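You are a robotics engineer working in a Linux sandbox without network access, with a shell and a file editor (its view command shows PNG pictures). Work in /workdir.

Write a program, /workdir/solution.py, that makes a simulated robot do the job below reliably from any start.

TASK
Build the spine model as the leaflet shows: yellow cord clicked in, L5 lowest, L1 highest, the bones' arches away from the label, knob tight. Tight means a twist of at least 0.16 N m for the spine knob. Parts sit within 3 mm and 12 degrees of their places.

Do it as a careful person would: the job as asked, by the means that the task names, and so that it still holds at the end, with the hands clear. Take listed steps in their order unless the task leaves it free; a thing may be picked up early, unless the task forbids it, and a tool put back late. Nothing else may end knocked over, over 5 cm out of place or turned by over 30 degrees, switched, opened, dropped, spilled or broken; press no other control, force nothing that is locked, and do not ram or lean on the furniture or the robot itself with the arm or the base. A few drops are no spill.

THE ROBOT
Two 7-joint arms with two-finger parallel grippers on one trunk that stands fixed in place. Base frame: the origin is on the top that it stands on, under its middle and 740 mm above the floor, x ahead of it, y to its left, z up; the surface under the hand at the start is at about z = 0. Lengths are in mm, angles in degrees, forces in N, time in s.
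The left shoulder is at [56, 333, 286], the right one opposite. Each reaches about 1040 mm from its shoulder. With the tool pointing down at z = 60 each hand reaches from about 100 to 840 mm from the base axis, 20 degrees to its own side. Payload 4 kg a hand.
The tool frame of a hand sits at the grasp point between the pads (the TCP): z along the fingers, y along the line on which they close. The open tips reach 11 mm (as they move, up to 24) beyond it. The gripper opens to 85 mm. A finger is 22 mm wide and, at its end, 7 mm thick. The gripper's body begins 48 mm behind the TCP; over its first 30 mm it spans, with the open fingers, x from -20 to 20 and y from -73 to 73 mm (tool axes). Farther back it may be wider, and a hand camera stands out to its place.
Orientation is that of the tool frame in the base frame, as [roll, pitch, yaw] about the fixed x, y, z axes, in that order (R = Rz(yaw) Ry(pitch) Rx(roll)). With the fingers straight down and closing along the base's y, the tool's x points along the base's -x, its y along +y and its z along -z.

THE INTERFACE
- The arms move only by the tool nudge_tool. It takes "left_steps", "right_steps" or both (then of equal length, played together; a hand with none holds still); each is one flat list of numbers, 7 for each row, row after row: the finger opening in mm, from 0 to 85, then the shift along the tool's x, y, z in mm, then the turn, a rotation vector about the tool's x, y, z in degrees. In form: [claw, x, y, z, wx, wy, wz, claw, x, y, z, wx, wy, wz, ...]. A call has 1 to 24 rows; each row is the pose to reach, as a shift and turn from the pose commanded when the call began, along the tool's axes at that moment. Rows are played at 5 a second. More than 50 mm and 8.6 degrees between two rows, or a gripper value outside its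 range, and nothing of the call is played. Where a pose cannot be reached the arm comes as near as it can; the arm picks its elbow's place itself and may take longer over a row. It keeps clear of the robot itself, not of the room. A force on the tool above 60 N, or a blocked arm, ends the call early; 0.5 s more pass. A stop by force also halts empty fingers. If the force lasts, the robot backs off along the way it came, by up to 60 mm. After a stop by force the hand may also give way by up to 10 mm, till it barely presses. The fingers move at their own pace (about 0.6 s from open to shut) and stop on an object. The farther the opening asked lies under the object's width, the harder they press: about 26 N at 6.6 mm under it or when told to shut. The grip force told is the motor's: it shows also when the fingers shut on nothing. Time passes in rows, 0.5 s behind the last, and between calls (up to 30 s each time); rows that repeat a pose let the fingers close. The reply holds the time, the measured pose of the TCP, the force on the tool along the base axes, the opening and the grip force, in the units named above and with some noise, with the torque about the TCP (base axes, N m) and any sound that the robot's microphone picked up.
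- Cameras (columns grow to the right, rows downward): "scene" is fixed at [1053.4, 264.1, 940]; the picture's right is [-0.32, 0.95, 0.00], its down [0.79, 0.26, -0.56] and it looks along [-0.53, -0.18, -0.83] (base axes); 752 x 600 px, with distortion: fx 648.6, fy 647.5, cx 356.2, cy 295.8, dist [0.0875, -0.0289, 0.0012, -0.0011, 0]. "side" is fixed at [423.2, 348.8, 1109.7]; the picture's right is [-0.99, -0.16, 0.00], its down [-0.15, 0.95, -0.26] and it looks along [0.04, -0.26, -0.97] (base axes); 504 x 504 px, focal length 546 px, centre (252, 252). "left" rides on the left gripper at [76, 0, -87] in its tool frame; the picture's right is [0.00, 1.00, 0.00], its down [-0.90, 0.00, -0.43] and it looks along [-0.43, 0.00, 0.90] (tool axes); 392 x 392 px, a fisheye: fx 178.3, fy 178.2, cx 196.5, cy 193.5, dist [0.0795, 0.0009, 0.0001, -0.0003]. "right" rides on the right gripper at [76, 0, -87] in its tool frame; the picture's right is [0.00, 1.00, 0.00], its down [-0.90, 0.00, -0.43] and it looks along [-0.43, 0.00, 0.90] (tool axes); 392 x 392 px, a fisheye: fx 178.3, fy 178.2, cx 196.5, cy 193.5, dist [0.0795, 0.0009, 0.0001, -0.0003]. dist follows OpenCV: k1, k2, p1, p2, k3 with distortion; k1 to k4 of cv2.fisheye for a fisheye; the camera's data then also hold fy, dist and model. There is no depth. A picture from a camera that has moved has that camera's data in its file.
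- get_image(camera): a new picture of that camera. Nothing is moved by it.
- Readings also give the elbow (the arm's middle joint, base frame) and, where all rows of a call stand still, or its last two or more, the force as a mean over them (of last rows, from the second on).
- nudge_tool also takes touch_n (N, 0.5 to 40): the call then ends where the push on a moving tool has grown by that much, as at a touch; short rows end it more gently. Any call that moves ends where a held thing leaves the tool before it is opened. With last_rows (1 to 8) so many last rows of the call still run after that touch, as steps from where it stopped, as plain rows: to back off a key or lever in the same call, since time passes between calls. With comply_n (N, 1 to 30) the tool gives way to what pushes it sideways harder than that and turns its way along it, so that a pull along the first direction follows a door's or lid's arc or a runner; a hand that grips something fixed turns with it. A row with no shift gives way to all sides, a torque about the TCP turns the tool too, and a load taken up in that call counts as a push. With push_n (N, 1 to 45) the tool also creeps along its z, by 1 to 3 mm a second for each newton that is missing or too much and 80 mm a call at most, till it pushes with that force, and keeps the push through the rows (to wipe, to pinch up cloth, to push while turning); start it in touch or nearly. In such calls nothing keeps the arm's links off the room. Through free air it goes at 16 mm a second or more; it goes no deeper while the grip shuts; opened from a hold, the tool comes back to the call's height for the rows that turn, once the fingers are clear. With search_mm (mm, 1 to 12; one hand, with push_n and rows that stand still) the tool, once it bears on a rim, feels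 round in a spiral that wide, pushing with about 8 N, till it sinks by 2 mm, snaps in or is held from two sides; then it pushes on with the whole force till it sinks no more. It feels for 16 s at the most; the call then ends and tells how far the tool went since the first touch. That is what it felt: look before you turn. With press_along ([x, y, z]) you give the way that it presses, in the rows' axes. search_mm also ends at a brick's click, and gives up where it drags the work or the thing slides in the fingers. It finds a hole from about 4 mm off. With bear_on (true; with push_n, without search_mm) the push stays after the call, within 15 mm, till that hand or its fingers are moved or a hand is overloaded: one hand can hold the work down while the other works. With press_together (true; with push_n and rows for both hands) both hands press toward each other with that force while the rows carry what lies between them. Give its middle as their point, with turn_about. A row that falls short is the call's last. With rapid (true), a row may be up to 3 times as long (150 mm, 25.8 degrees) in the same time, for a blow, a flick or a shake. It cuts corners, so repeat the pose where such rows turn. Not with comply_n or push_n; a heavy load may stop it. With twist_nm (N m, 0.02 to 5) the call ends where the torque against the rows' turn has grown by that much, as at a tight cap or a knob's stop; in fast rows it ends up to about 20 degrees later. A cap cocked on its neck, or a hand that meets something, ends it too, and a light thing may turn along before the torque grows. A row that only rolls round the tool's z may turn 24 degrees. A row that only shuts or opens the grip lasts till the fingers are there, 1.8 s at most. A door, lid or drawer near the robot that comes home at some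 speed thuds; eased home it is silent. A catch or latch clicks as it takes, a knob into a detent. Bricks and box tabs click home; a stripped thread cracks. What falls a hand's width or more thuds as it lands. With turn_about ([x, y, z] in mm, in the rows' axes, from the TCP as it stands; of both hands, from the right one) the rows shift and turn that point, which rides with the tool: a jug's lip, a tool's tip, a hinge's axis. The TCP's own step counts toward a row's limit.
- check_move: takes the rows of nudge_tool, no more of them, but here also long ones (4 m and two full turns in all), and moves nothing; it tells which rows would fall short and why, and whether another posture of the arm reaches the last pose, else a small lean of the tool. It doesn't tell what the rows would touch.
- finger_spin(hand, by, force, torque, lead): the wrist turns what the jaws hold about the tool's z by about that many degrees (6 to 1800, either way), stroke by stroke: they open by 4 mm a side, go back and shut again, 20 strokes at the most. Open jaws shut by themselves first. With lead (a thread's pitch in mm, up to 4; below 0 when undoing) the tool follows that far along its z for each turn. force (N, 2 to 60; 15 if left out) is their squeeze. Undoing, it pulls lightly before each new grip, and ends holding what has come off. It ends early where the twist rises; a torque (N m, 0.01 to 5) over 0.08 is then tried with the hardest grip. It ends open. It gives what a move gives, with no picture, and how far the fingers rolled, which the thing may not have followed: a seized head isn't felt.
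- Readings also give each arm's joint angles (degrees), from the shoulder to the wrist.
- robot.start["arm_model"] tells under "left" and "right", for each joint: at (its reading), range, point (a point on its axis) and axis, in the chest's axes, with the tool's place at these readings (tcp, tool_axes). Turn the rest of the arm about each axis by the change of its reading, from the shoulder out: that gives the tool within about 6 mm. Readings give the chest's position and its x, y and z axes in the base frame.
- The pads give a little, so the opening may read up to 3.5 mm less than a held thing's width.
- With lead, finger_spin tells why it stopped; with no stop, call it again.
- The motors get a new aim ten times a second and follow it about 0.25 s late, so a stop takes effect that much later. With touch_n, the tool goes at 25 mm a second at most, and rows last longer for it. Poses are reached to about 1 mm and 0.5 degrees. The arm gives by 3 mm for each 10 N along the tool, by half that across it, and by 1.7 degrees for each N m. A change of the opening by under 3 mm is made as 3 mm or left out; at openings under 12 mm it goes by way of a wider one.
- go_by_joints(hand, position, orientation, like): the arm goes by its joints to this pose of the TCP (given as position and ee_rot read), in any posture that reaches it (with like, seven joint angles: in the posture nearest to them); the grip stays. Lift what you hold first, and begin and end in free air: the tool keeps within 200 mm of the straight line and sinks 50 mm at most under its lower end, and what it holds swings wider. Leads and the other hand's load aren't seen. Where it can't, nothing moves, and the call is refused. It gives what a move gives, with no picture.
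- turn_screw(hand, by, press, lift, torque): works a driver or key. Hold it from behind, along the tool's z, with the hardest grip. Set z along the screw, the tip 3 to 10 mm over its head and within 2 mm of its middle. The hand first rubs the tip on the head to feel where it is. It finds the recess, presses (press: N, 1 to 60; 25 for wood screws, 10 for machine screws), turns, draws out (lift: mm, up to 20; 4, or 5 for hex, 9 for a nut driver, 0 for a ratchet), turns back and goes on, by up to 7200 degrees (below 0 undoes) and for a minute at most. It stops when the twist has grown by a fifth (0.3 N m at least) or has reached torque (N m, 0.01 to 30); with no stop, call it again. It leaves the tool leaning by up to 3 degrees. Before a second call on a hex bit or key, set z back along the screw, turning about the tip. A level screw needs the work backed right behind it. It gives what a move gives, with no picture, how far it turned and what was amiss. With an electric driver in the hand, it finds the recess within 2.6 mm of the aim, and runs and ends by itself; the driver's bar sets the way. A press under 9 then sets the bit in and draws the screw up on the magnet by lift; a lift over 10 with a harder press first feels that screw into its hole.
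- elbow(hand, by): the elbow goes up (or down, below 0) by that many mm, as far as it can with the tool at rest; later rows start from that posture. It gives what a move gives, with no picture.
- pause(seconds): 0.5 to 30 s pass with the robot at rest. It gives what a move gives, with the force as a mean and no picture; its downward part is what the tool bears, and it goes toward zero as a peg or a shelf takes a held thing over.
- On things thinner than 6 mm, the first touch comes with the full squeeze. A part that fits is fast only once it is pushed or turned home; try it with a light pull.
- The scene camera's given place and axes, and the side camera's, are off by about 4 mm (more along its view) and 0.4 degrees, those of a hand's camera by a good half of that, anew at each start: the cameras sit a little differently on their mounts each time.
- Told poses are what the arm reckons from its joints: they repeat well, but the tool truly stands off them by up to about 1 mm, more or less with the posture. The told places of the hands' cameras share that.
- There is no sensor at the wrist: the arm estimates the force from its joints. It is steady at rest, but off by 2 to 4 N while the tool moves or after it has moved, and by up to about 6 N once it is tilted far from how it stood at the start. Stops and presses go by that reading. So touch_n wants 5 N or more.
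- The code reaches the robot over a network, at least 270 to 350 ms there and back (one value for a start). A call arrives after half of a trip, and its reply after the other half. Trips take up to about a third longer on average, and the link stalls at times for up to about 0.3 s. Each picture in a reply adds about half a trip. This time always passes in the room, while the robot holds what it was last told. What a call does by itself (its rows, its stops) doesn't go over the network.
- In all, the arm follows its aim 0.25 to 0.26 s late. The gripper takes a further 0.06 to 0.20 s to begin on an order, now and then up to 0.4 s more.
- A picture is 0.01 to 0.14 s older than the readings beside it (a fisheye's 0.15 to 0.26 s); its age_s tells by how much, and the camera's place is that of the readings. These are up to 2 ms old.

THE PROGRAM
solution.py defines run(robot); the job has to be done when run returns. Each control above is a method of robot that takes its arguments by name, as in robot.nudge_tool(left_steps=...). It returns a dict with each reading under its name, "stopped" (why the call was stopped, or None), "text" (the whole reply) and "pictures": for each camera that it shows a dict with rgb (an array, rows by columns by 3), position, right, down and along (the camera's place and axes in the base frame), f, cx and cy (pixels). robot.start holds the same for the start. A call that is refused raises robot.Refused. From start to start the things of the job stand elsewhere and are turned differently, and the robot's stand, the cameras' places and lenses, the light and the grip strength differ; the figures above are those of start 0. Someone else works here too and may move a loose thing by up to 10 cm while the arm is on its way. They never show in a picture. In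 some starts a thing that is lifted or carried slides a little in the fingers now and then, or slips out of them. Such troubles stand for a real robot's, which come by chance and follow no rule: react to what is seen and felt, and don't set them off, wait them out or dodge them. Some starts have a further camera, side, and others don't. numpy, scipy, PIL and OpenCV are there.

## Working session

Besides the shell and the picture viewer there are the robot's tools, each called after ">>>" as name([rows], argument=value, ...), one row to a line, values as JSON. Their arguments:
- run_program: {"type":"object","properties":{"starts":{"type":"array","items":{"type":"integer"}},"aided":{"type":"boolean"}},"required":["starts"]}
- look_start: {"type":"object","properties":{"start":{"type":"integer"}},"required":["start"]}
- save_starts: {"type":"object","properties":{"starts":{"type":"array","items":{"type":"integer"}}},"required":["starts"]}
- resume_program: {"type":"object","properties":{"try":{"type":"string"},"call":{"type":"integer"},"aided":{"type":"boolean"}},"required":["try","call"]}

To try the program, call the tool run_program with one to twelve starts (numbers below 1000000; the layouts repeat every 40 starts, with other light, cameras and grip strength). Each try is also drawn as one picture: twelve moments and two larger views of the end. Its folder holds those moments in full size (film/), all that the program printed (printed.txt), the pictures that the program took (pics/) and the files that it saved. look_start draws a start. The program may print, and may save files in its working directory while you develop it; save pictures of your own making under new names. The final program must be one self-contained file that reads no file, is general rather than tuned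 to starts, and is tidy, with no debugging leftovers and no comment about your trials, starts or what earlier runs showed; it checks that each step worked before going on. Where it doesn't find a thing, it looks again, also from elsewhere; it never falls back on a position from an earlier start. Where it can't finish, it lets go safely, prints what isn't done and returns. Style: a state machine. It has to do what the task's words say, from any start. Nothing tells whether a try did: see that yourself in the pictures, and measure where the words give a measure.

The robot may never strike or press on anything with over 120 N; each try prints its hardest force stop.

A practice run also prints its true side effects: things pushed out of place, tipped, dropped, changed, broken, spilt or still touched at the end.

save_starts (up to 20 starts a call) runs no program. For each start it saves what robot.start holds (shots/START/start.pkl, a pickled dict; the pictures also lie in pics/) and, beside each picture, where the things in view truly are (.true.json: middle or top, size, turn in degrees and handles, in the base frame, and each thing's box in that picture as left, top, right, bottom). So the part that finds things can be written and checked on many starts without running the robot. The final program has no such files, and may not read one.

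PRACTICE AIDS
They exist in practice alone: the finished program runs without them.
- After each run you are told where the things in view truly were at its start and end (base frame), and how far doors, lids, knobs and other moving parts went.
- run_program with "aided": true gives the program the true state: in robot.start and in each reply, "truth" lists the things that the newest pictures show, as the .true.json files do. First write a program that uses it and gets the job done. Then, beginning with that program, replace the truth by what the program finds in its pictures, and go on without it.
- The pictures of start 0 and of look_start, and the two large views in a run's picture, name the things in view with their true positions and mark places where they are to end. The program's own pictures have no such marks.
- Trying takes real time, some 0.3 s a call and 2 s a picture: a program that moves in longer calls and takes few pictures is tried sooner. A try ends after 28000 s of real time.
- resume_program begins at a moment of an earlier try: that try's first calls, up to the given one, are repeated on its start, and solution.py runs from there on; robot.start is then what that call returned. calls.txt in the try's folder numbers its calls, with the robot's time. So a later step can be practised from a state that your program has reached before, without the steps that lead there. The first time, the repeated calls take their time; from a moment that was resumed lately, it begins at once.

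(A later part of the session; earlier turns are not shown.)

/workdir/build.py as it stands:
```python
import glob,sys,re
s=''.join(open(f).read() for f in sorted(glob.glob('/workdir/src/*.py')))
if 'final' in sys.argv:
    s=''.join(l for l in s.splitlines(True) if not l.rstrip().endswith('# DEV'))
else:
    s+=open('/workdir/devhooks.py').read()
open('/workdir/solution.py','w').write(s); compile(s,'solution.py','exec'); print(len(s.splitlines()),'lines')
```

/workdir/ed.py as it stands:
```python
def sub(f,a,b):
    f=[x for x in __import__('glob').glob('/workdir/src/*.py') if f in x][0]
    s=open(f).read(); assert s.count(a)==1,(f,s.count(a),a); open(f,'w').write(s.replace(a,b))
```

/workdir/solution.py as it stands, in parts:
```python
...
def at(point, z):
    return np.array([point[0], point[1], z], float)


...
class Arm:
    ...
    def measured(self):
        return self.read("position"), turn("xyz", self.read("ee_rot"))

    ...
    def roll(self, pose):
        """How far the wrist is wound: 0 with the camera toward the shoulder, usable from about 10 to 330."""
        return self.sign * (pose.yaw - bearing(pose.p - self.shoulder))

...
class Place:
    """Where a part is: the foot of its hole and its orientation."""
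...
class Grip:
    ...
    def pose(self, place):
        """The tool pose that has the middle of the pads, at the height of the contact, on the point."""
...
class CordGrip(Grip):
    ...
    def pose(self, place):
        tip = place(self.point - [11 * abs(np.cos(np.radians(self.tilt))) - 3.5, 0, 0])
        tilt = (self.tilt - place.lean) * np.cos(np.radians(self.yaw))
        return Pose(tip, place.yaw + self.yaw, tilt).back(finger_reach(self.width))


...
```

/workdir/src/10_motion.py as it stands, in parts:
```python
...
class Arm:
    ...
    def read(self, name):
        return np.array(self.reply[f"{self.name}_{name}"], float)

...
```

>>> run_program(starts=[13640,27121,44082,59963,81404,137725,202566,365089,470330,588171,666692,912333])

```text
start 13640: the program ran to its end; ended at 1079 s after 398 calls; force stops 0; side effects: none; picture: runs/036_start13640/film.png
truly, at the start (base frame, mm): spine stand middle [375.0, 121.0, 121.0], turned -82.0 degrees; sacrum middle [240.0, 53.0, 18.0], turned -172.0 degrees; spinal disc middle [69.0, 83.0, 5.0], turned -74.0 degrees; vertebra middle [744.0, 7.0, 15.0], turned -169.0 degrees; spinal disc middle [98.0, -134.0, 5.0], turned -164.0 degrees; vertebra middle [582.0, -87.0, 15.0], turned 155.0 degrees; spinal disc middle [153.0, 187.0, 5.0], turned 62.0 degrees; vertebra middle [584.0, 65.0, 15.0], turned 180.0 degrees; spinal disc middle [445.0, -80.0, 5.0], turned 148.0 degrees; vertebra middle [633.0, 202.0, 15.0], turned -12.0 degrees; spinal disc middle [347.0, -183.0, 5.0], turned -108.0 degrees; vertebra middle [871.0, -19.0, 15.0], turned -45.0 degrees; spinal disc middle [341.0, 9.0, 5.0], turned -4.0 degrees; yellow nerve cord middle [209.0, -122.0, 96.0], turned -87.0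 degrees; spine knob middle [277.0, -28.0, 8.0], turned 160.0 degrees; cord block middle [209.0, -122.0, 16.0], turned -177.0 degrees
truly, at the end (base frame, mm): spine stand middle [375.0, 121.0, 121.0], turned -82.0 degrees; sacrum middle [385.0, 122.0, 38.0], turned -85.0 degrees; spinal disc middle [374.0, 121.0, 225.0], turned 98.0 degrees; vertebra middle [399.0, 124.0, 80.0], turned -81.0 degrees; spinal disc middle [374.0, 121.0, 192.0], turned 99.0 degrees; vertebra middle [400.0, 124.0, 113.0], turned -82.0 degrees; spinal disc middle [375.0, 121.0, 159.0], turned -78.0 degrees; vertebra middle [399.0, 125.0, 146.0], turned -81.0 degrees; spinal disc middle [375.0, 121.0, 93.0], turned -81.0 degrees; vertebra middle [400.0, 124.0, 179.0], turned -83.0 degrees; spinal disc middle [375.0, 121.0, 126.0], turned -82.0 degrees; vertebra middle [400.0, 125.0, 212.0], turned -81.0 degrees; spinal disc middle [374.0, 121.0, 61.0], turned -86.0 degrees; yellow nerve cord middle [402.0, 123.0, 134.0], turned 103.0 degrees; spine knob middle [375.0, 121.0, 238.0], turned -51.0 degrees; muscle stimulator middle [245.0, -790.0, 37.0], turned 0.0 degrees
The spine model is built.

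start 27121: the program ran to its end; ended at 1219 s after 441 calls; force stops 0; side effects: none; picture: runs/036_start27121/film.png
truly, at the start (base frame, mm): spine stand middle [445.0, 24.0, 121.0], turned -83.0 degrees; sacrum middle [322.0, -177.0, 18.0], turned -12.0 degrees; spinal disc middle [179.0, -136.0, 5.0], turned 109.0 degrees; vertebra middle [704.0, 75.0, 15.0], turned 48.0 degrees; spinal disc middle [172.0, 80.0, 5.0], turned 55.0 degrees; vertebra middle [695.0, -65.0, 15.0], turned -6.0 degrees; spinal disc middle [161.0, 318.0, 5.0], turned -6.0 degrees; vertebra middle [598.0, 200.0, 15.0], turned -5.0 degrees; spinal disc middle [327.0, -82.0, 5.0], turned 53.0 degrees; vertebra middle [585.0, -81.0, 15.0], turned 178.0 degrees; spinal disc middle [460.0, -102.0, 5.0], turned -18.0 degrees; vertebra middle [837.0, -45.0, 15.0], turned -64.0 degrees; spinal disc middle [412.0, 159.0, 5.0], turned 73.0 degrees; yellow nerve cord middle [137.0, -36.0, 96.0], turned -110.0 degrees; spine knob middle [321.0, 117.0, 8.0], turned -40.0 degrees; leaflet middle [647.0, -286.0, 133.0], turned 176.0 degrees
truly, at the end (base frame, mm): spine stand middle [445.0, 25.0, 121.0], turned -83.0 degrees; sacrum middle [456.0, 25.0, 38.0], turned -84.0 degrees; spinal disc middle [445.0, 24.0, 192.0], turned -83.0 degrees; vertebra middle [470.0, 27.0, 80.0], turned -83.0 degrees; spinal disc middle [445.0, 24.0, 159.0], turned -84.0 degrees; vertebra middle [470.0, 28.0, 113.0], turned -81.0 degrees; spinal disc middle [445.0, 24.0, 225.0], turned 97.0 degrees; vertebra middle [470.0, 26.0, 146.0], turned -85.0 degrees; spinal disc middle [445.0, 24.0, 126.0], turned -85.0 degrees; vertebra middle [471.0, 27.0, 179.0], turned -84.0 degrees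; spinal disc middle [445.0, 24.0, 61.0], turned 96.0 degrees; vertebra middle [471.0, 27.0, 212.0], turned -83.0 degrees; spinal disc middle [445.0, 24.0, 93.0], turned -83.0 degrees; yellow nerve cord middle [473.0, 27.0, 134.0], turned 57.0 degrees; spine knob middle [445.0, 25.0, 238.0], turned 102.0 degrees; muscle stimulator middle [245.0, -790.0, 37.0], turned 0.0 degrees
Setback in approach: the L5 is not where it was.
The spine model is built.

start 44082: the program ran to its end; ended at 1046 s after 389 calls; force stops 0; side effects: none; picture: runs/036_start44082/film.png
truly, at the start (base frame, mm): spine stand middle [536.0, 45.0, 121.0], turned 100.0 degrees; sacrum middle [353.0, -167.0, 18.0], turned -31.0 degrees; spinal disc middle [389.0, 82.0, 5.0], turned -29.0 degrees; vertebra middle [773.0, 187.0, 15.0], turned 75.0 degrees; spinal disc middle [302.0, 85.0, 5.0], turned -65.0 degrees; vertebra middle [809.0, 35.0, 15.0], turned 155.0 degrees; spinal disc middle [213.0, 267.0, 5.0], turned -60.0 degrees; vertebra middle [633.0, 252.0, 15.0], turned 102.0 degrees; spinal disc middle [351.0, -10.0, 5.0], turned -110.0 degrees; vertebra middle [533.0, -108.0, 15.0], turned -67.0 degrees; spinal disc middle [510.0, 223.0, 5.0], turned -140.0 degrees; vertebra middle [994.0, 70.0, 15.0], turned 167.0 degrees; spinal disc middle [215.0, -71.0, 5.0], turned -127.0 degrees; yellow nerve cord middle [180.0, 37.0, 96.0], turned -106.0 degrees; spine knob middle [281.0, -43.0, 8.0], turned 166.0 degrees; cord block middle [180.0, 37.0, 16.0], turned 164.0 degrees
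truly, at the end (base frame, mm): spine stand middle [536.0, 44.0, 121.0], turned 98.0 degrees; sacrum middle [526.0, 43.0, 38.0], turned 97.0 degrees; spinal disc middle [536.0, 44.0, 61.0], turned -86.0 degrees; vertebra middle [512.0, 41.0, 80.0], turned 98.0 degrees; spinal disc middle [536.0, 44.0, 159.0], turned -83.0 degrees; vertebra middle [512.0, 41.0, 113.0], turned 97.0 degrees; spinal disc middle [536.0, 44.0, 225.0], turned -83.0 degrees; vertebra middle [511.0, 40.0, 146.0], turned 99.0 degrees; spinal disc middle [536.0, 44.0, 126.0], turned -81.0 degrees; vertebra middle [511.0, 41.0, 179.0], turned 97.0 degrees; spinal disc middle [536.0, 44.0, 93.0], turned -82.0 degrees; vertebra middle [511.0, 41.0, 212.0], turned 97.0 degrees; spinal disc middle [537.0, 44.0, 192.0], turned -82.0 degrees; yellow nerve cord middle [509.0, 41.0, 134.0], turned -98.0 degrees; spine knob middle [536.0, 44.0, 238.0], turned 24.0 degrees; muscle stimulator middle [295.0, -790.0, 37.0], turned 0.0 degrees
The spine model is built.

start 59963: the program ran to its end; ended at 1059 s after 393 calls; force stops 0; side effects: none; picture: runs/036_start59963/film.png
truly, at the start (base frame, mm): spine stand middle [340.0, -75.0, 121.0], turned 99.0 degrees; sacrum middle [300.0, 207.0, 18.0], turned 8.0 degrees; spinal disc middle [135.0, -241.0, 5.0], turned 52.0 degrees; vertebra middle [714.0, 183.0, 15.0], turned -51.0 degrees; spinal disc middle [152.0, 212.0, 5.0], turned -92.0 degrees; vertebra middle [549.0, 17.0, 15.0], turned -23.0 degrees; spinal disc middle [425.0, 183.0, 5.0], turned 113.0 degrees; vertebra middle [532.0, 193.0, 15.0], turned -132.0 degrees; spinal disc middle [76.0, 120.0, 5.0], turned -139.0 degrees; vertebra middle [494.0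, -113.0, 15.0], turned 94.0 degrees; spinal disc middle [51.0, -222.0, 5.0], turned -137.0 degrees; vertebra middle [802.0, 41.0, 15.0], turned -16.0 degrees; spinal disc middle [371.0, 91.0, 5.0], turned -9.0 degrees; yellow nerve cord middle [155.0, 28.0, 96.0], turned -69.0 degrees; spine knob middle [235.0, 20.0, 8.0], turned 88.0 degrees; leaflet middle [632.0, -277.0, 133.0], turned -179.0 degrees
truly, at the end (base frame, mm): spine stand middle [340.0, -75.0, 121.0], turned 99.0 degrees; sacrum middle [329.0, -77.0, 38.0], turned 100.0 degrees; spinal disc middle [340.0, -75.0, 225.0], turned 99.0 degrees; vertebra middle [315.0, -78.0, 80.0], turned 98.0 degrees; spinal disc middle [340.0, -75.0, 159.0], turned -82.0 degrees; vertebra middle [315.0, -78.0, 113.0], turned 95.0 degrees; spinal disc middle [340.0, -76.0, 93.0], turned 99.0 degrees; vertebra middle [315.0, -79.0, 146.0], turned 98.0 degrees; spinal disc middle [340.0, -75.0, 126.0], turned 96.0 degrees; vertebra middle [315.0, -79.0, 179.0], turned 99.0 degrees; spinal disc middle [340.0, -75.0, 192.0], turned 99.0 degrees; vertebra middle [315.0, -79.0, 212.0], turned 100.0 degrees; spinal disc middle [340.0, -75.0, 61.0], turned 95.0 degrees; yellow nerve cord middle [312.0, -80.0, 134.0], turned -59.0 degrees; spine knob middle [340.0, -75.0, 238.0], turned -148.0 degrees; muscle stimulator middle [195.0, -790.0, 37.0], turned 0.0 degrees
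The spine model is built.

start 81404: the program ran to its end; ended at 1077 s after 391 calls; force stops 0; side effects: none; picture: runs/036_start81404/film.png
truly, at the start (base frame, mm): spine stand middle [559.0, 190.0, 121.0], turned -82.0 degrees; sacrum middle [248.0, 192.0, 18.0], turned -104.0 degrees; spinal disc middle [285.0, -68.0, 5.0], turned 169.0 degrees; vertebra middle [703.0, 142.0, 15.0], turned -109.0 degrees; spinal disc middle [92.0, -5.0, 5.0], turned -59.0 degrees; vertebra middle [702.0, -51.0, 15.0], turned 174.0 degrees; spinal disc middle [175.0, -66.0, 5.0], turned -176.0 degrees; vertebra middle [442.0, -122.0, 15.0], turned 10.0 degrees; spinal disc middle [410.0, 78.0, 5.0], turned -38.0 degrees; vertebra middle [572.0, -58.0, 15.0], turned -112.0 degrees; spinal disc middle [487.0, 47.0, 5.0], turned 85.0 degrees; vertebra middle [856.0, 44.0, 15.0], turned -5.0 degrees; spinal disc middle [396.0, -9.0, 5.0], turned -70.0 degrees; yellow nerve cord middle [298.0, 43.0, 96.0], turned -107.0 degrees; spine knob middle [353.0, -126.0, 8.0], turned 58.0 degrees; cord block middle [298.0, 43.0, 16.0], turned 163.0 degrees
truly, at the end (base frame, mm): spine stand middle [557.0, 184.0, 121.0], turned -100.0 degrees; sacrum middle [568.0, 183.0, 38.0], turned -98.0 degrees; spinal disc middle [557.0, 184.0, 159.0], turned 79.0 degrees; vertebra middle [581.0, 180.0, 80.0], turned -101.0 degrees; spinal disc middle [557.0, 184.0, 225.0], turned 80.0 degrees; vertebra middle [582.0, 180.0, 113.0], turned -99.0 degrees; spinal disc middle [557.0, 184.0, 192.0], turned 79.0 degrees; vertebra middle [582.0, 179.0, 146.0], turned -101.0 degrees; spinal disc middle [557.0, 184.0, 93.0], turned 79.0 degrees; vertebra middle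 [582.0, 179.0, 179.0], turned -101.0 degrees; spinal disc middle [557.0, 184.0, 61.0], turned -104.0 degrees; vertebra middle [582.0, 179.0, 212.0], turned -101.0 degrees; spinal disc middle [557.0, 184.0, 126.0], turned 81.0 degrees; yellow nerve cord middle [585.0, 180.0, 134.0], turned 63.0 degrees; spine knob middle [557.0, 184.0, 238.0], turned -155.0 degrees; muscle stimulator middle [245.0, -790.0, 37.0], turned 0.0 degrees
Setback in approach: the sacrum is not where it was.
The spine model is built.

start 137725: the program ran to its end; ended at 1314 s after 455 calls; force stops 0; side effects: none; picture: runs/036_start137725/film.png
truly, at the start (base frame, mm): spine stand middle [438.0, 188.0, 121.0], turned -106.0 degrees; sacrum middle [402.0, -90.0, 18.0], turned -10.0 degrees; spinal disc middle [626.0, 158.0, 5.0], turned 103.0 degrees; vertebra middle [642.0, 273.0, 15.0], turned 2.0 degrees; spinal disc middle [294.0, 201.0, 5.0], turned 23.0 degrees; vertebra middle [745.0, -58.0, 15.0], turned 164.0 degrees; spinal disc middle [292.0, 84.0, 5.0], turned -9.0 degrees; vertebra middle [598.0, 36.0, 15.0], turned 175.0 degrees; spinal disc middle [348.0, -221.0, 5.0], turned 3.0 degrees; vertebra middle [545.0, -109.0, 15.0], turned 93.0 degrees; spinal disc middle [236.0, -178.0, 5.0], turned -65.0 degrees; vertebra middle [883.0, -71.0, 15.0], turned 39.0 degrees; spinal disc middle [193.0, 143.0, 5.0], turned 84.0 degrees; yellow nerve cord middle [283.0, -20.0, 96.0], turned -95.0 degrees; spine knob middle [421.0, 0.0, 8.0], turned 177.0 degrees; lead chart middle [490.0, -559.0, 89.0], turned 0.0 degrees
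truly, at the end (base frame, mm): spine stand middle [438.0, 187.0, 121.0], turned -106.0 degrees; sacrum middle [448.0, 184.0, 38.0], turned -105.0 degrees; spinal disc middle [438.0, 187.0, 126.0], turned -104.0 degrees; vertebra middle [461.0, 179.0, 80.0], turned -111.0 degrees; spinal disc middle [437.0, 187.0, 61.0], turned -106.0 degrees; vertebra middle [462.0, 181.0, 113.0], turned -106.0 degrees; spinal disc middle [438.0, 188.0, 93.0], turned 69.0 degrees; vertebra middle [462.0, 180.0, 146.0], turned -107.0 degrees; spinal disc middle [437.0, 188.0, 225.0], turned 73.0 degrees; vertebra middle [462.0, 179.0, 179.0], turned -108.0 degrees; spinal disc middle [437.0, 188.0, 192.0], turned 74.0 degrees; vertebra middle [462.0, 180.0, 212.0], turned -107.0 degrees; spinal disc middle [437.0, 187.0, 159.0], turned -105.0 degrees; yellow nerve cord middle [465.0, 180.0, 134.0], turned 67.0 degrees; spine knob middle [438.0, 187.0, 238.0], turned 46.0 degrees; muscle stimulator middle [245.0, -790.0, 37.0], turned 0.0 degrees
Setback in approach: the L5 is not where it was.
Setback in carry: the L3 has slipped from the fingers.
The spine model is built.

start 202566: the program ran to its end; ended at 1095 s after 413 calls; force stops 0; side effects: none; picture: runs/036_start202566/film.png
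truly, at the start (base frame, mm): spine stand middle [429.0, -26.0, 121.0], turned 178.0 degrees; sacrum middle [395.0, 153.0, 18.0], turned 83.0 degrees; spinal disc middle [253.0, 109.0, 5.0], turned 16.0 degrees; vertebra middle [720.0, 84.0, 15.0], turned 10.0 degrees; spinal disc middle [320.0, -157.0, 5.0], turned -121.0 degrees; vertebra middle [722.0, -73.0, 15.0], turned -148.0 degrees; spinal disc middle [124.0, 100.0, 5.0], turned 67.0 degrees; vertebra middle [584.0, 61.0, 15.0], turned -167.0 degrees; spinal disc middle [265.0, 202.0, 5.0], turned 147.0 degrees; vertebra middle [595.0, -55.0, 15.0], turned -170.0 degrees; spinal disc middle [521.0, 168.0, 5.0], turned -119.0 degrees; vertebra middle [877.0, -85.0, 15.0], turned -58.0 degrees; spinal disc middle [222.0, 0.0, 5.0], turned -47.0 degrees; yellow nerve cord middle [181.0, -105.0, 96.0], turned -60.0 degrees; spine knob middle [299.0, 40.0, 8.0], turned 127.0 degrees; leaflet middle [620.0, -288.0, 133.0], turned 178.0 degrees
truly, at the end (base frame, mm): spine stand middle [429.0, -26.0, 121.0], turned 178.0 degrees; sacrum middle [429.0, -36.0, 38.0], turned 176.0 degrees; spinal disc middle [430.0, -25.0, 159.0], turned -2.0 degrees; vertebra middle [428.0, -50.0, 80.0], turned 177.0 degrees; spinal disc middle [429.0, -26.0, 61.0], turned 180.0 degrees; vertebra middle [429.0, -50.0, 113.0], turned 180.0 degrees; spinal disc middle [430.0, -26.0, 225.0], turned 179.0 degrees; vertebra middle [427.0, -51.0, 146.0], turned 176.0 degrees; spinal disc middle [430.0, -26.0, 192.0], turned -179.0 degrees; vertebra middle [429.0, -51.0, 179.0], turned 178.0 degrees; spinal disc middle [429.0, -25.0, 126.0], turned -4.0 degrees; vertebra middle [429.0, -51.0, 212.0], turned 179.0 degrees; spinal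 disc middle [429.0, -25.0, 93.0], turned -3.0 degrees; yellow nerve cord middle [427.0, -53.0, 134.0], turned 29.0 degrees; spine knob middle [429.0, -26.0, 238.0], turned -95.0 degrees; muscle stimulator middle [245.0, -790.0, 37.0], turned 0.0 degrees
Setback in approach: the disc is not where it was.
The spine model is built.

start 365089: the program ran to its end; ended at 1395 s after 504 calls; force stops 0; side effects: none; picture: runs/036_start365089/film.png
truly, at the start (base frame, mm): spine stand middle [239.0, 213.0, 121.0], turned 22.0 degrees; sacrum middle [515.0, -51.0, 18.0], turned 3.0 degrees; spinal disc middle [398.0, 87.0, 5.0], turned 81.0 degrees; vertebra middle [796.0, 201.0, 15.0], turned -59.0 degrees; spinal disc middle [443.0, 175.0, 5.0], turned -153.0 degrees; vertebra middle [761.0, -11.0, 15.0], turned -162.0 degrees; spinal disc middle [228.0, -223.0, 5.0], turned 70.0 degrees; vertebra middle [499.0, 60.0, 15.0], turned 63.0 degrees; spinal disc middle [661.0, 116.0, 5.0], turned -4.0 degrees; vertebra middle [629.0, -99.0, 15.0], turned 172.0 degrees; spinal disc middle [422.0, -111.0, 5.0], turned 124.0 degrees; vertebra middle [903.0, 57.0, 15.0], turned -169.0 degrees; spinal disc middle [225.0, -9.0, 5.0], turned -103.0 degrees; yellow nerve cord middle [305.0, 49.0, 96.0], turned -72.0 degrees; spine knob middle [252.0, -71.0, 8.0], turned 13.0 degrees; leaflet middle [651.0, -267.0, 133.0], turned 179.0 degrees
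truly, at the end (base frame, mm): spine stand middle [239.0, 213.0, 121.0], turned 22.0 degrees; sacrum middle [236.0, 223.0, 38.0], turned 22.0 degrees; spinal disc middle [240.0, 213.0, 61.0], turned 22.0 degrees; vertebra middle [230.0, 236.0, 80.0], turned 22.0 degrees; spinal disc middle [239.0, 214.0, 93.0], turned -158.0 degrees; vertebra middle [231.0, 237.0, 113.0], turned 20.0 degrees; spinal disc middle [239.0, 213.0, 192.0], turned 23.0 degrees; vertebra middle [230.0, 237.0, 146.0], turned 22.0 degrees; spinal disc middle [239.0, 214.0, 225.0], turned 21.0 degrees; vertebra middle [230.0, 237.0, 179.0], turned 22.0 degrees; spinal disc middle [239.0, 214.0, 159.0], turned 22.0 degrees; vertebra middle [228.0, 237.0, 212.0], turned 26.0 degrees; spinal disc middle [240.0, 213.0, 126.0], turned -160.0 degrees; yellow nerve cord middle [229.0, 239.0, 134.0], turned -131.0 degrees; spine knob middle [239.0, 213.0, 238.0], turned -94.0 degrees; muscle stimulator middle [295.0, -790.0, 37.0], turned 0.0 degrees
Setback in carry: the L1 has slipped from the fingers.
Setback in pick: the L1 has slipped from the fingers.
The spine model is built.

start 470330: the program ran to its end; ended at 1211 s after 442 calls; force stops 0; side effects: none; picture: runs/036_start470330/film.png
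truly, at the start (base frame, mm): spine stand middle [440.0, 30.0, 121.0], turned 180.0 degrees; sacrum middle [374.0, -105.0, 18.0], turned 110.0 degrees; spinal disc middle [234.0, 178.0, 5.0], turned 53.0 degrees; vertebra middle [499.0, 170.0, 15.0], turned 78.0 degrees; spinal disc middle [216.0, -18.0, 5.0], turned -176.0 degrees; vertebra middle [584.0, 41.0, 15.0], turned -12.0 degrees; spinal disc middle [328.0, 8.0, 5.0], turned 29.0 degrees; vertebra middle [660.0, 217.0, 15.0], turned 121.0 degrees; spinal disc middle [67.0, 88.0, 5.0], turned 136.0 degrees; vertebra middle [572.0, -82.0, 15.0], turned -89.0 degrees; spinal disc middle [282.0, -114.0, 5.0], turned -129.0 degrees; vertebra middle [772.0, -120.0, 15.0], turned -103.0 degrees; spinal disc middle [322.0, 117.0, 5.0], turned 49.0 degrees; yellow nerve cord middle [139.0, -36.0, 96.0], turned -70.0 degrees; spine knob middle [244.0, 89.0, 8.0], turned -91.0 degrees; leaflet middle [700.0, -304.0, 133.0], turned -180.0 degrees
truly, at the end (base frame, mm): spine stand middle [440.0, 31.0, 121.0], turned 177.0 degrees; sacrum middle [440.0, 20.0, 38.0], turned 178.0 degrees; spinal disc middle [440.0, 31.0, 126.0], turned 177.0 degrees; vertebra middle [438.0, 6.0, 80.0], turned 176.0 degrees; spinal disc middle [440.0, 31.0, 159.0], turned -3.0 degrees; vertebra middle [440.0, 6.0, 113.0], turned 179.0 degrees; spinal disc middle [440.0, 31.0, 225.0], turned 178.0 degrees; vertebra middle [439.0, 6.0, 146.0], turned 177.0 degrees; spinal disc middle [440.0, 31.0, 192.0], turned 179.0 degrees; vertebra middle [439.0, 5.0, 179.0], turned 179.0 degrees; spinal disc middle [440.0, 30.0, 93.0], turned -4.0 degrees; vertebra middle [439.0, 5.0, 212.0], turned 177.0 degrees; spinal disc middle [440.0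, 31.0, 61.0], turned 175.0 degrees; yellow nerve cord middle [439.0, 3.0, 134.0], turned -2.0 degrees; spine knob middle [440.0, 31.0, 238.0], turned 41.0 degrees; muscle stimulator middle [245.0, -790.0, 37.0], turned 0.0 degrees
Setback in carry: the L3 has slipped from the fingers.
Setback in pick: the L1 has slipped from the fingers.
Setback in carry: the disc has slipped from the fingers.
The spine model is built.

start 588171: the program ran to its end; ended at 1030 s after 373 calls; force stops 0; side effects: none; picture: runs/036_start588171/film.png
truly, at the start (base frame, mm): spine stand middle [443.0, 164.0, 121.0], turned 139.0 degrees; sacrum middle [308.0, -205.0, 18.0], turned -94.0 degrees; spinal disc middle [308.0, 203.0, 5.0], turned -43.0 degrees; vertebra middle [873.0, 131.0, 15.0], turned -22.0 degrees; spinal disc middle [343.0, 15.0, 5.0], turned -173.0 degrees; vertebra middle [612.0, 218.0, 15.0], turned -82.0 degrees; spinal disc middle [182.0, 217.0, 5.0], turned 10.0 degrees; vertebra middle [518.0, -5.0, 15.0], turned 54.0 degrees; spinal disc middle [307.0, -99.0, 5.0], turned -144.0 degrees; vertebra middle [683.0, -36.0, 15.0], turned 30.0 degrees; spinal disc middle [175.0, 71.0, 5.0], turned 63.0 degrees; vertebra middle [816.0, -41.0, 15.0], turned -12.0 degrees; spinal disc middle [303.0, 129.0, 5.0], turned -163.0 degrees; yellow nerve cord middle [218.0, -58.0, 96.0], turned -85.0 degrees; spine knob middle [119.0, -71.0, 8.0], turned -13.0 degrees; leaflet middle [663.0, -253.0, 133.0], turned 172.0 degrees
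truly, at the end (base frame, mm): spine stand middle [443.0, 164.0, 121.0], turned 139.0 degrees; sacrum middle [436.0, 155.0, 38.0], turned 140.0 degrees; spinal disc middle [444.0, 164.0, 61.0], turned -37.0 degrees; vertebra middle [427.0, 146.0, 80.0], turned 139.0 degrees; spinal disc middle [443.0, 164.0, 126.0], turned -39.0 degrees; vertebra middle [427.0, 145.0, 113.0], turned 139.0 degrees; spinal disc middle [443.0, 164.0, 192.0], turned -41.0 degrees; vertebra middle [426.0, 146.0, 146.0], turned 137.0 degrees; spinal disc middle [444.0, 164.0, 225.0], turned -40.0 degrees; vertebra middle [427.0, 145.0, 179.0], turned 139.0 degrees; spinal disc middle [443.0, 164.0, 159.0], turned 137.0 degrees; vertebra middle [427.0, 145.0, 212.0], turned 139.0 degrees; spinal disc middle [443.0, 164.0, 93.0], turned -46.0 degrees; yellow nerve cord middle [425.0, 142.0, 134.0], turned -36.0 degrees; spine knob middle [443.0, 164.0, 238.0], turned 81.0 degrees; muscle stimulator middle [245.0, -790.0, 37.0], turned 0.0 degrees
The spine model is built.

start 666692: the program ran to its end; ended at 1055 s after 376 calls; force stops 0; side effects: none; picture: runs/036_start666692/film.png
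truly, at the start (base frame, mm): spine stand middle [391.0, 104.0, 121.0], turned 93.0 degrees; sacrum middle [136.0, 239.0, 18.0], turned 84.0 degrees; spinal disc middle [278.0, 165.0, 5.0], turned 151.0 degrees; vertebra middle [318.0, -117.0, 15.0], turned -9.0 degrees; spinal disc middle [406.0, -49.0, 5.0], turned 81.0 degrees; vertebra middle [676.0, 161.0, 15.0], turned -33.0 degrees; spinal disc middle [142.0, -167.0, 5.0], turned 106.0 degrees; vertebra middle [530.0, 35.0, 15.0], turned -72.0 degrees; spinal disc middle [152.0, 103.0, 5.0], turned -110.0 degrees; vertebra middle [515.0, -101.0, 15.0], turned 171.0 degrees; spinal disc middle [285.0, -207.0, 5.0], turned -176.0 degrees; vertebra middle [680.0, 32.0, 15.0], turned 100.0 degrees; spinal disc middle [269.0, 86.0, 5.0], turned 38.0 degrees; yellow nerve cord middle [181.0, 7.0, 96.0], turned -118.0 degrees; spine knob middle [105.0, -26.0, 8.0], turned -6.0 degrees; leaflet middle [621.0, -303.0, 133.0], turned -179.0 degrees
truly, at the end (base frame, mm): spine stand middle [391.0, 104.0, 121.0], turned 93.0 degrees; sacrum middle [380.0, 103.0, 38.0], turned 95.0 degrees; spinal disc middle [391.0, 104.0, 61.0], turned 96.0 degrees; vertebra middle [366.0, 103.0, 80.0], turned 92.0 degrees; spinal disc middle [391.0, 104.0, 93.0], turned 94.0 degrees; vertebra middle [366.0, 104.0, 113.0], turned 90.0 degrees; spinal disc middle [391.0, 104.0, 192.0], turned 92.0 degrees; vertebra middle [366.0, 103.0, 146.0], turned 93.0 degrees; spinal disc middle [391.0, 104.0, 126.0], turned -88.0 degrees; vertebra middle [365.0, 103.0, 179.0], turned 93.0 degrees; spinal disc middle [391.0, 104.0, 159.0], turned -88.0 degrees; vertebra middle [365.0, 103.0, 212.0], turned 93.0 degrees; spinal disc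 middle [391.0, 104.0, 225.0], turned 93.0 degrees; yellow nerve cord middle [363.0, 101.0, 134.0], turned -114.0 degrees; spine knob middle [391.0, 104.0, 238.0], turned 132.0 degrees; muscle stimulator middle [195.0, -790.0, 37.0], turned 0.0 degrees
Setback in carry: the sacrum has slipped from the fingers.
The spine model is built.

start 912333: the program ran to its end; ended at 1046 s after 375 calls; force stops 0; side effects: none; picture: runs/036_start912333/film.png
truly, at the start (base frame, mm): spine stand middle [472.0, 34.0, 121.0], turned 177.0 degrees; sacrum middle [325.0, -55.0, 18.0], turned 176.0 degrees; spinal disc middle [254.0, 161.0, 5.0], turned 83.0 degrees; vertebra middle [709.0, 146.0, 15.0], turned -163.0 degrees; spinal disc middle [321.0, 27.0, 5.0], turned 91.0 degrees; vertebra middle [749.0, -59.0, 15.0], turned -153.0 degrees; spinal disc middle [325.0, -150.0, 5.0], turned -155.0 degrees; vertebra middle [529.0, 214.0, 15.0], turned -25.0 degrees; spinal disc middle [159.0, 141.0, 5.0], turned -129.0 degrees; vertebra middle [626.0, -22.0, 15.0], turned 169.0 degrees; spinal disc middle [508.0, -162.0, 5.0], turned -94.0 degrees; vertebra middle [885.0, 56.0, 15.0], turned -179.0 degrees; spinal disc middle [364.0, 161.0, 5.0], turned -7.0 degrees; yellow nerve cord middle [226.0, -87.0, 96.0], turned -118.0 degrees; spine knob middle [256.0, 89.0, 8.0], turned -1.0 degrees; leaflet middle [819.0, -246.0, 133.0], turned -175.0 degrees
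truly, at the end (base frame, mm): spine stand middle [472.0, 34.0, 121.0], turned 177.0 degrees; sacrum middle [472.0, 23.0, 38.0], turned 178.0 degrees; spinal disc middle [472.0, 34.0, 192.0], turned 177.0 degrees; vertebra middle [472.0, 9.0, 80.0], turned 180.0 degrees; spinal disc middle [473.0, 34.0, 61.0], turned 178.0 degrees; vertebra middle [469.0, 9.0, 113.0], turned 171.0 degrees; spinal disc middle [472.0, 34.0, 159.0], turned -3.0 degrees; vertebra middle [472.0, 9.0, 146.0], turned 178.0 degrees; spinal disc middle [473.0, 34.0, 225.0], turned -3.0 degrees; vertebra middle [471.0, 8.0, 179.0], turned 177.0 degrees; spinal disc middle [472.0, 33.0, 126.0], turned 177.0 degrees; vertebra middle [471.0, 8.0, 212.0], turned 177.0 degrees; spinal disc middle [472.0, 34.0, 93.0], turned 180.0 degrees; yellow nerve cord middle [472.0, 6.0, 134.0], turned -30.0 degrees; spine knob middle [472.0, 34.0, 238.0], turned -141.0 degrees; muscle stimulator middle [295.0, -790.0, 37.0], turned 0.0 degrees
The spine model is built.
```

```bash
cd /workdir; grep -E " stand \[" runs/036_start81404/log.txt | awk '{print $1,$8,$9,$11,$12}' | tr '\n' ';'; echo; tail -22 runs/036_start81404/log.txt | cut -c1-200; echo; for s in 44082 470330 13640 59963; do grep -E "spin" runs/036_start$s/log.txt | cut -c1-200; done
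```

```text
35 [563.0 191.4 -82.3 1.00;35 [563.0 191.4 -82.3 1.00;172 [559.5 191.8 -81.6 1.00;172 [559.5 191.8 -81.6 1.00;226 [558.6 191.1 -80.8 1.00;276 [558.6 190.9 -81.7 0.55;315 [559.1 190.3 -81.7 1.00;352 [558.4 190.8 -73.1 0.15;393 [558.7 190.3 -81.1 1.00;468 [559.1 190.6 -82.0 1.00;514 [559.1 190.5 -81.6 1.00;552 [558.9 190.6 -81.1 1.00;588 [558.6 190.1 -81.7 1.00;624 [558.1 190.9 -75.0 0.23;662 [559.3 190.5 -81.5 1.00;726 [559.4 190.5 -81.3 1.00;798 [558.7 190.5 -81.5 1.00;837 [558.7 190.8 -80.2 0.33;842 [558.7 190.8 -80.3 0.28;
804 p79 rod (0 0 0) [0.32 0.99 221.1] 221.5 [2.50 0.80 1.80]
812 p80 seated disc 0.98
812 p80 plan knob left  [0.00 0.00 9.00] 0.00 0.00 [354.7 -125.7 27.7] 57.1 [558.7 190.5 282.7] 180.0 4 30 [2.60 24.8 -24.2 77.5 10.0 79.5 144.2]
821 p81   drift left [-0.53 -0.75 0.33]
821 p82 near knob [-0.94 -0.59 0.00] 0.00 0.98
826 p82 grip knob 30.0 [0.41 0.13 0.23]
837 p83 stand [559.9 190.9 0.00] 0.40 [558.7 190.8 0.00] -80.2 0.33
837 p83 held knob 0.85 [-0.57 0.46 0.00] [0.00 0.00 -2.32]
838 p83   drift left [-0.13 0.91 -0.60]
841 p83 stud knob [-1.21 -4.33] [4.50 -1.84 242.2] [-1.20 0.60 1.20]
842 p84 stand [560.1 191.0 0.00] 0.42 [558.7 190.8 0.00] -80.3 0.28
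842 p84 held knob 0.87 [-0.17 -0.00 0.00] [0.00 0.00 -4.04]
847 p84 stud knob [0.00 0.00] [-0.20 0.21 241.9] [-1.60 0.20 1.30]
850 p84   reply put_on_knob [558.1 190.1 264.3] 30.0 (stopped in row 3 (left hand): it sank and bears again, or is held from two sides; the commanded pose is now the measured one)
850 p84 search [-1.06 -0.63 236.2] [-0.60 0.50 0.50]
916 p84 spin 910.0  [559.4 189.7 261.5] [-0.24 -0.18 0.07]
979 p84 spin 507.0  [557.8 183.7 253.4] [-0.28 -0.10 0.10]
979 p84 relevel 253.4 259.9
1057 p84 spin 739.0 the twist at the wrist rose to the torque asked for [558.4 183.8 258.0] [-0.16 -0.30 0.13]
1068 p84 spin 1.00 the twist at the wrist rose to the torque asked for [558.5 184.0 258.1] [-0.16 -0.32 0.12]
1072 p85 seated knob 0.55
1077 p85 real 2241.8

897 p84 spin 900.0  [536.6 44.1 256.8] [-0.23 -0.03 0.00]
958 p84 spin 710.0  [536.6 44.1 260.4] [0.15 -0.27 -0.09]
1021 p84 spin 541.0 the twist at the wrist rose to the torque asked for [536.4 43.9 260.4] [0.21 -0.24 -0.11]
1034 p84 spin 2.00 the twist at the wrist rose to the torque asked for [536.5 43.9 258.2] [-0.08 0.02 -0.06]
1075 p102 spin 870.0  [439.7 30.0 259.2] [-0.33 0.03 -0.13]
1137 p102 spin 780.0  [440.3 30.1 259.8] [-0.62 0.14 0.05]
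1189 p102 spin 477.0 the twist at the wrist rose to the torque asked for [439.3 29.7 258.5] [0.02 0.08 -0.05]
1201 p102 spin 1.00 the twist at the wrist rose to the torque asked for [439.4 29.8 258.5] [-0.53 0.00 -0.26]
946 p83 spin 940.0  [374.1 121.1 261.6] [0.05 -0.11 -0.18]
1006 p83 spin 720.0  [374.3 120.8 260.3] [0.07 -0.14 -0.06]
1058 p83 spin 476.0 the twist at the wrist rose to the torque asked for [373.5 120.8 258.2] [0.06 -0.34 -0.27]
1070 p83 spin 2.00 the twist at the wrist rose to the torque asked for [373.4 120.7 258.2] [0.02 -0.15 -0.17]
923 p82 spin 920.0  [340.2 -74.9 262.7] [-0.04 -0.17 0.03]
996 p82 spin 910.0  [339.9 -75.4 260.7] [0.09 0.01 -0.12]
1035 p82 spin 311.0 the twist at the wrist rose to the torque asked for [339.8 -75.5 260.0] [-0.01 -0.17 0.04]
1048 p82 spin 1.00 the twist at the wrist rose to the torque asked for [339.4 -75.4 257.5] [-0.07 -0.13 0.05]
```

View /workdir/runs/036_start81404/film.png

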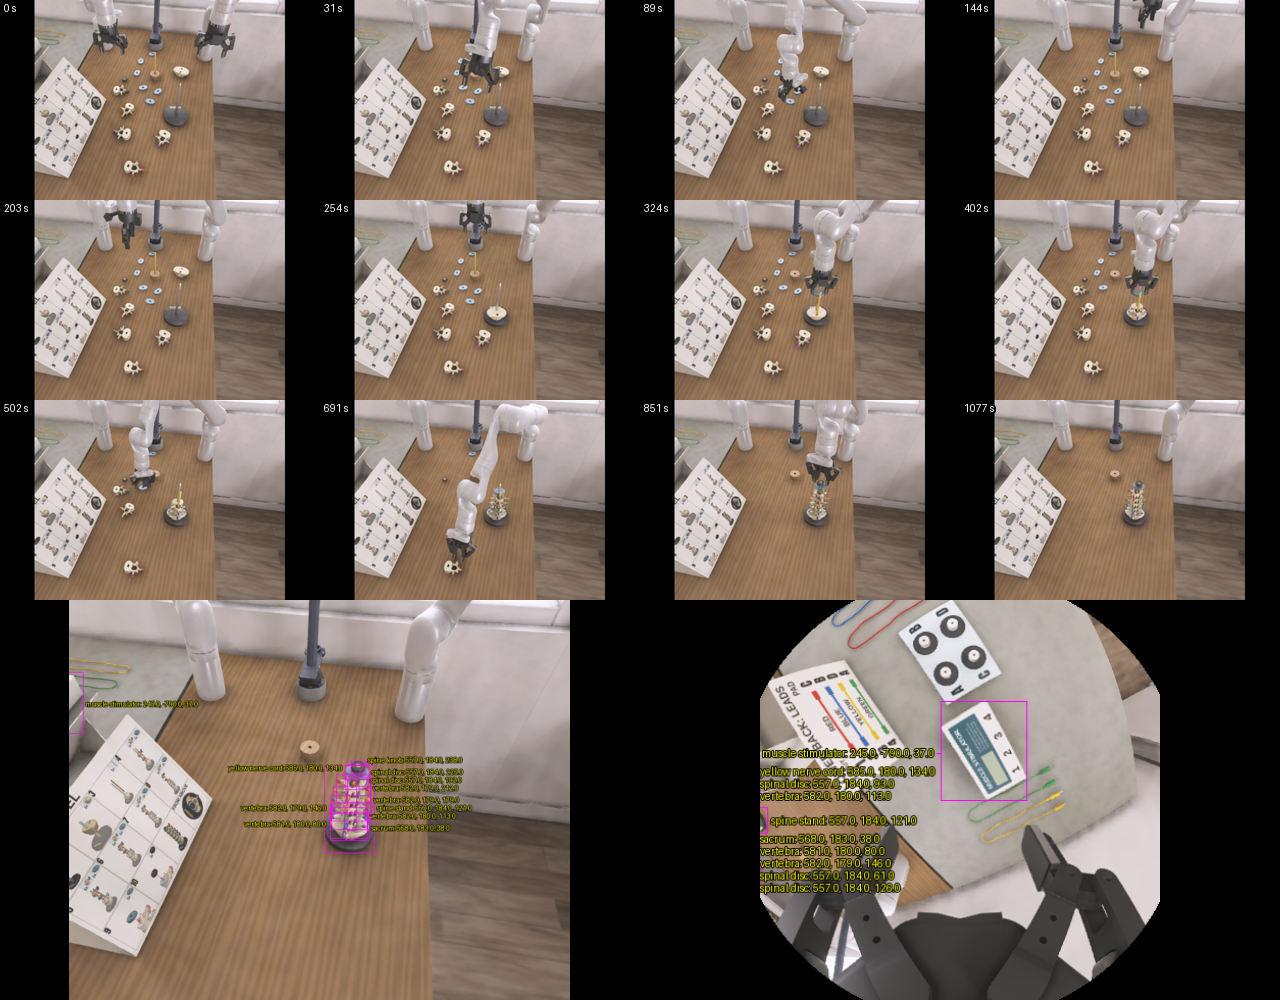

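```bash
cd /workdir; python - <<'E'
import glob,re,numpy as np
rows=[]
for f in sorted(glob.glob('runs/02[3-9]*/log.txt')+glob.glob('runs/03*/log.txt')):
    L=open(f).read().split('\n'); out=[]; tot=0; st=None
    for l in L:
        m=re.search(r' stand \[.*?\] \S+ \[(\S+) (\S+) ',l)
        if m: st=np.array([float(m.group(1)),float(m.group(2))])
        m=re.search(r'p\d+ spin (\S+) (.*?) ?\[(.*?)\]',l)
        if m:
            tot+=float(m.group(1)); p=np.array(m.group(3).split(),float)
            out.append((int(float(m.group(1))),round(p[2]-(263.9-min(tot/360,6)),1),round(float(np.linalg.norm(p[:2]-st)),1)))
    if out: rows.append((f.split('/')[1],out))
E=np.array([x for r in rows for x in r[1]])
print(len(rows),np.percentile(E[:,1],[0,1,5,25,50,75,95,99,100]),np.percentile(E[:,2],[50,95,99,100]))
for r in rows:
    if any(abs(x[1])>2.5 or x[2]>2.5 for x in r[1]): print(r[0],[(a,float(b),c) for a,b,c in r[1]])
E
```

```text
74 [-6.6   -5.212 -2.86  -0.8    0.1    0.8    2.4    5.806 10.6  ] [0.9  1.9  3.98 7.2 ]
023_start48 [(930, -2.0, 1.0), (900, -2.3, 0.8), (322, -2.5, 0.1), (2, -3.0, 0.2)]
023_start51 [(170, -1.2, 3.8)]
023_start60 [(900, 1.0, 0.7), (890, 2.6, 0.4), (322, 2.5, 0.4), (2, 2.4, 0.7)]
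023_start62 [(880, -1.5, 0.4), (760, -1.5, 1.0), (502, -2.3, 0.7), (2, -2.8, 0.7)]
029_start84 [(880, 1.0, 0.6), (760, 2.1, 0.9), (502, 3.1, 0.9), (2, 3.2, 0.6)]
029_start92 [(880, -3.0, 1.1), (780, -2.2, 0.9), (476, -2.0, 1.2), (2, -2.3, 1.4)]
029_start93 [(890, -5.2, 0.3), (900, -5.1, 1.8), (320, -4.5, 1.9), (2, -4.4, 2.0)]
032_start108 [(910, -0.6, 0.7), (566, -0.6, 1.1), (662, -2.6, 1.1), (1, -3.0, 1.3)]
032_start111 [(940, 3.3, 1.1), (720, 5.8, 0.9), (476, 10.6, 3.4), (2, 5.9, 0.9), (2, 5.9, 0.8)]
032_start114 [(910, 0.3, 0.8), (900, 2.4, 0.9), (322, 3.3, 0.9), (2, 3.2, 0.7)]
033_start116 [(737, -0.5, 1.4), (378, -5.4, 1.3), (880, -5.0, 0.9), (143, -4.4, 1.1), (2, -4.5, 1.4)]
035_start990438 [(880, -4.0, 0.5), (760, 0.1, 0.8), (502, 0.4, 0.3), (2, 0.3, 0.1)]
036_start137725 [(890, -5.6, 0.8), (890, 0.6, 1.2), (361, 0.7, 1.1), (2, 0.8, 1.2)]
036_start44082 [(900, -4.6, 1.2), (710, 1.0, 1.2), (541, 2.5, 1.3), (2, 0.3, 1.4)]
036_start666692 [(880, -0.1, 1.8), (780, 1.1, 1.9), (476, 2.9, 1.2), (2, -0.3, 1.1)]
036_start81404 [(910, 0.1, 1.3), (507, -6.6, 7.2), (739, 0.1, 7.0), (1, 0.2, 6.8)]
```

```bash
cd /workdir; cp solution.py good_036.py; cat > /tmp/e.py <<'E'
from ed import sub
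sub('job','''        """Spins the knob down the stud until the twist is reached twice running."""''',
'''        """Spins the knob down a little at a time, keeping the hand level with it, until it is tight twice running."""''')
sub('job','''        for _ in range(8):
            height = pose.p[2] - self.screwed
            if abs(arm.pose.p[2] - height) > 2:''','''        for _ in range(18):
            height = pose.p[2] - self.screwed
            if abs(arm.pose.p[2] - height) > 1.5:''')
sub('job','40 if rises else 1800','40 if rises else 270')
sub('job','''arm.measured()[0], arm.read('ft_torque'))  # DEV''','''arm.measured()[0], arm.read('ft_torque'), arm.roll(arm.pose))  # DEV''')
sub('job','''                self.tight = True
''','''                self.tight = True
                self.layout.stand = Place(at(arm.pose.p, 0), self.layout.stand.yaw)
''')
E
python - < /tmp/e.py; python build.py
```

```text
1908 lines
```

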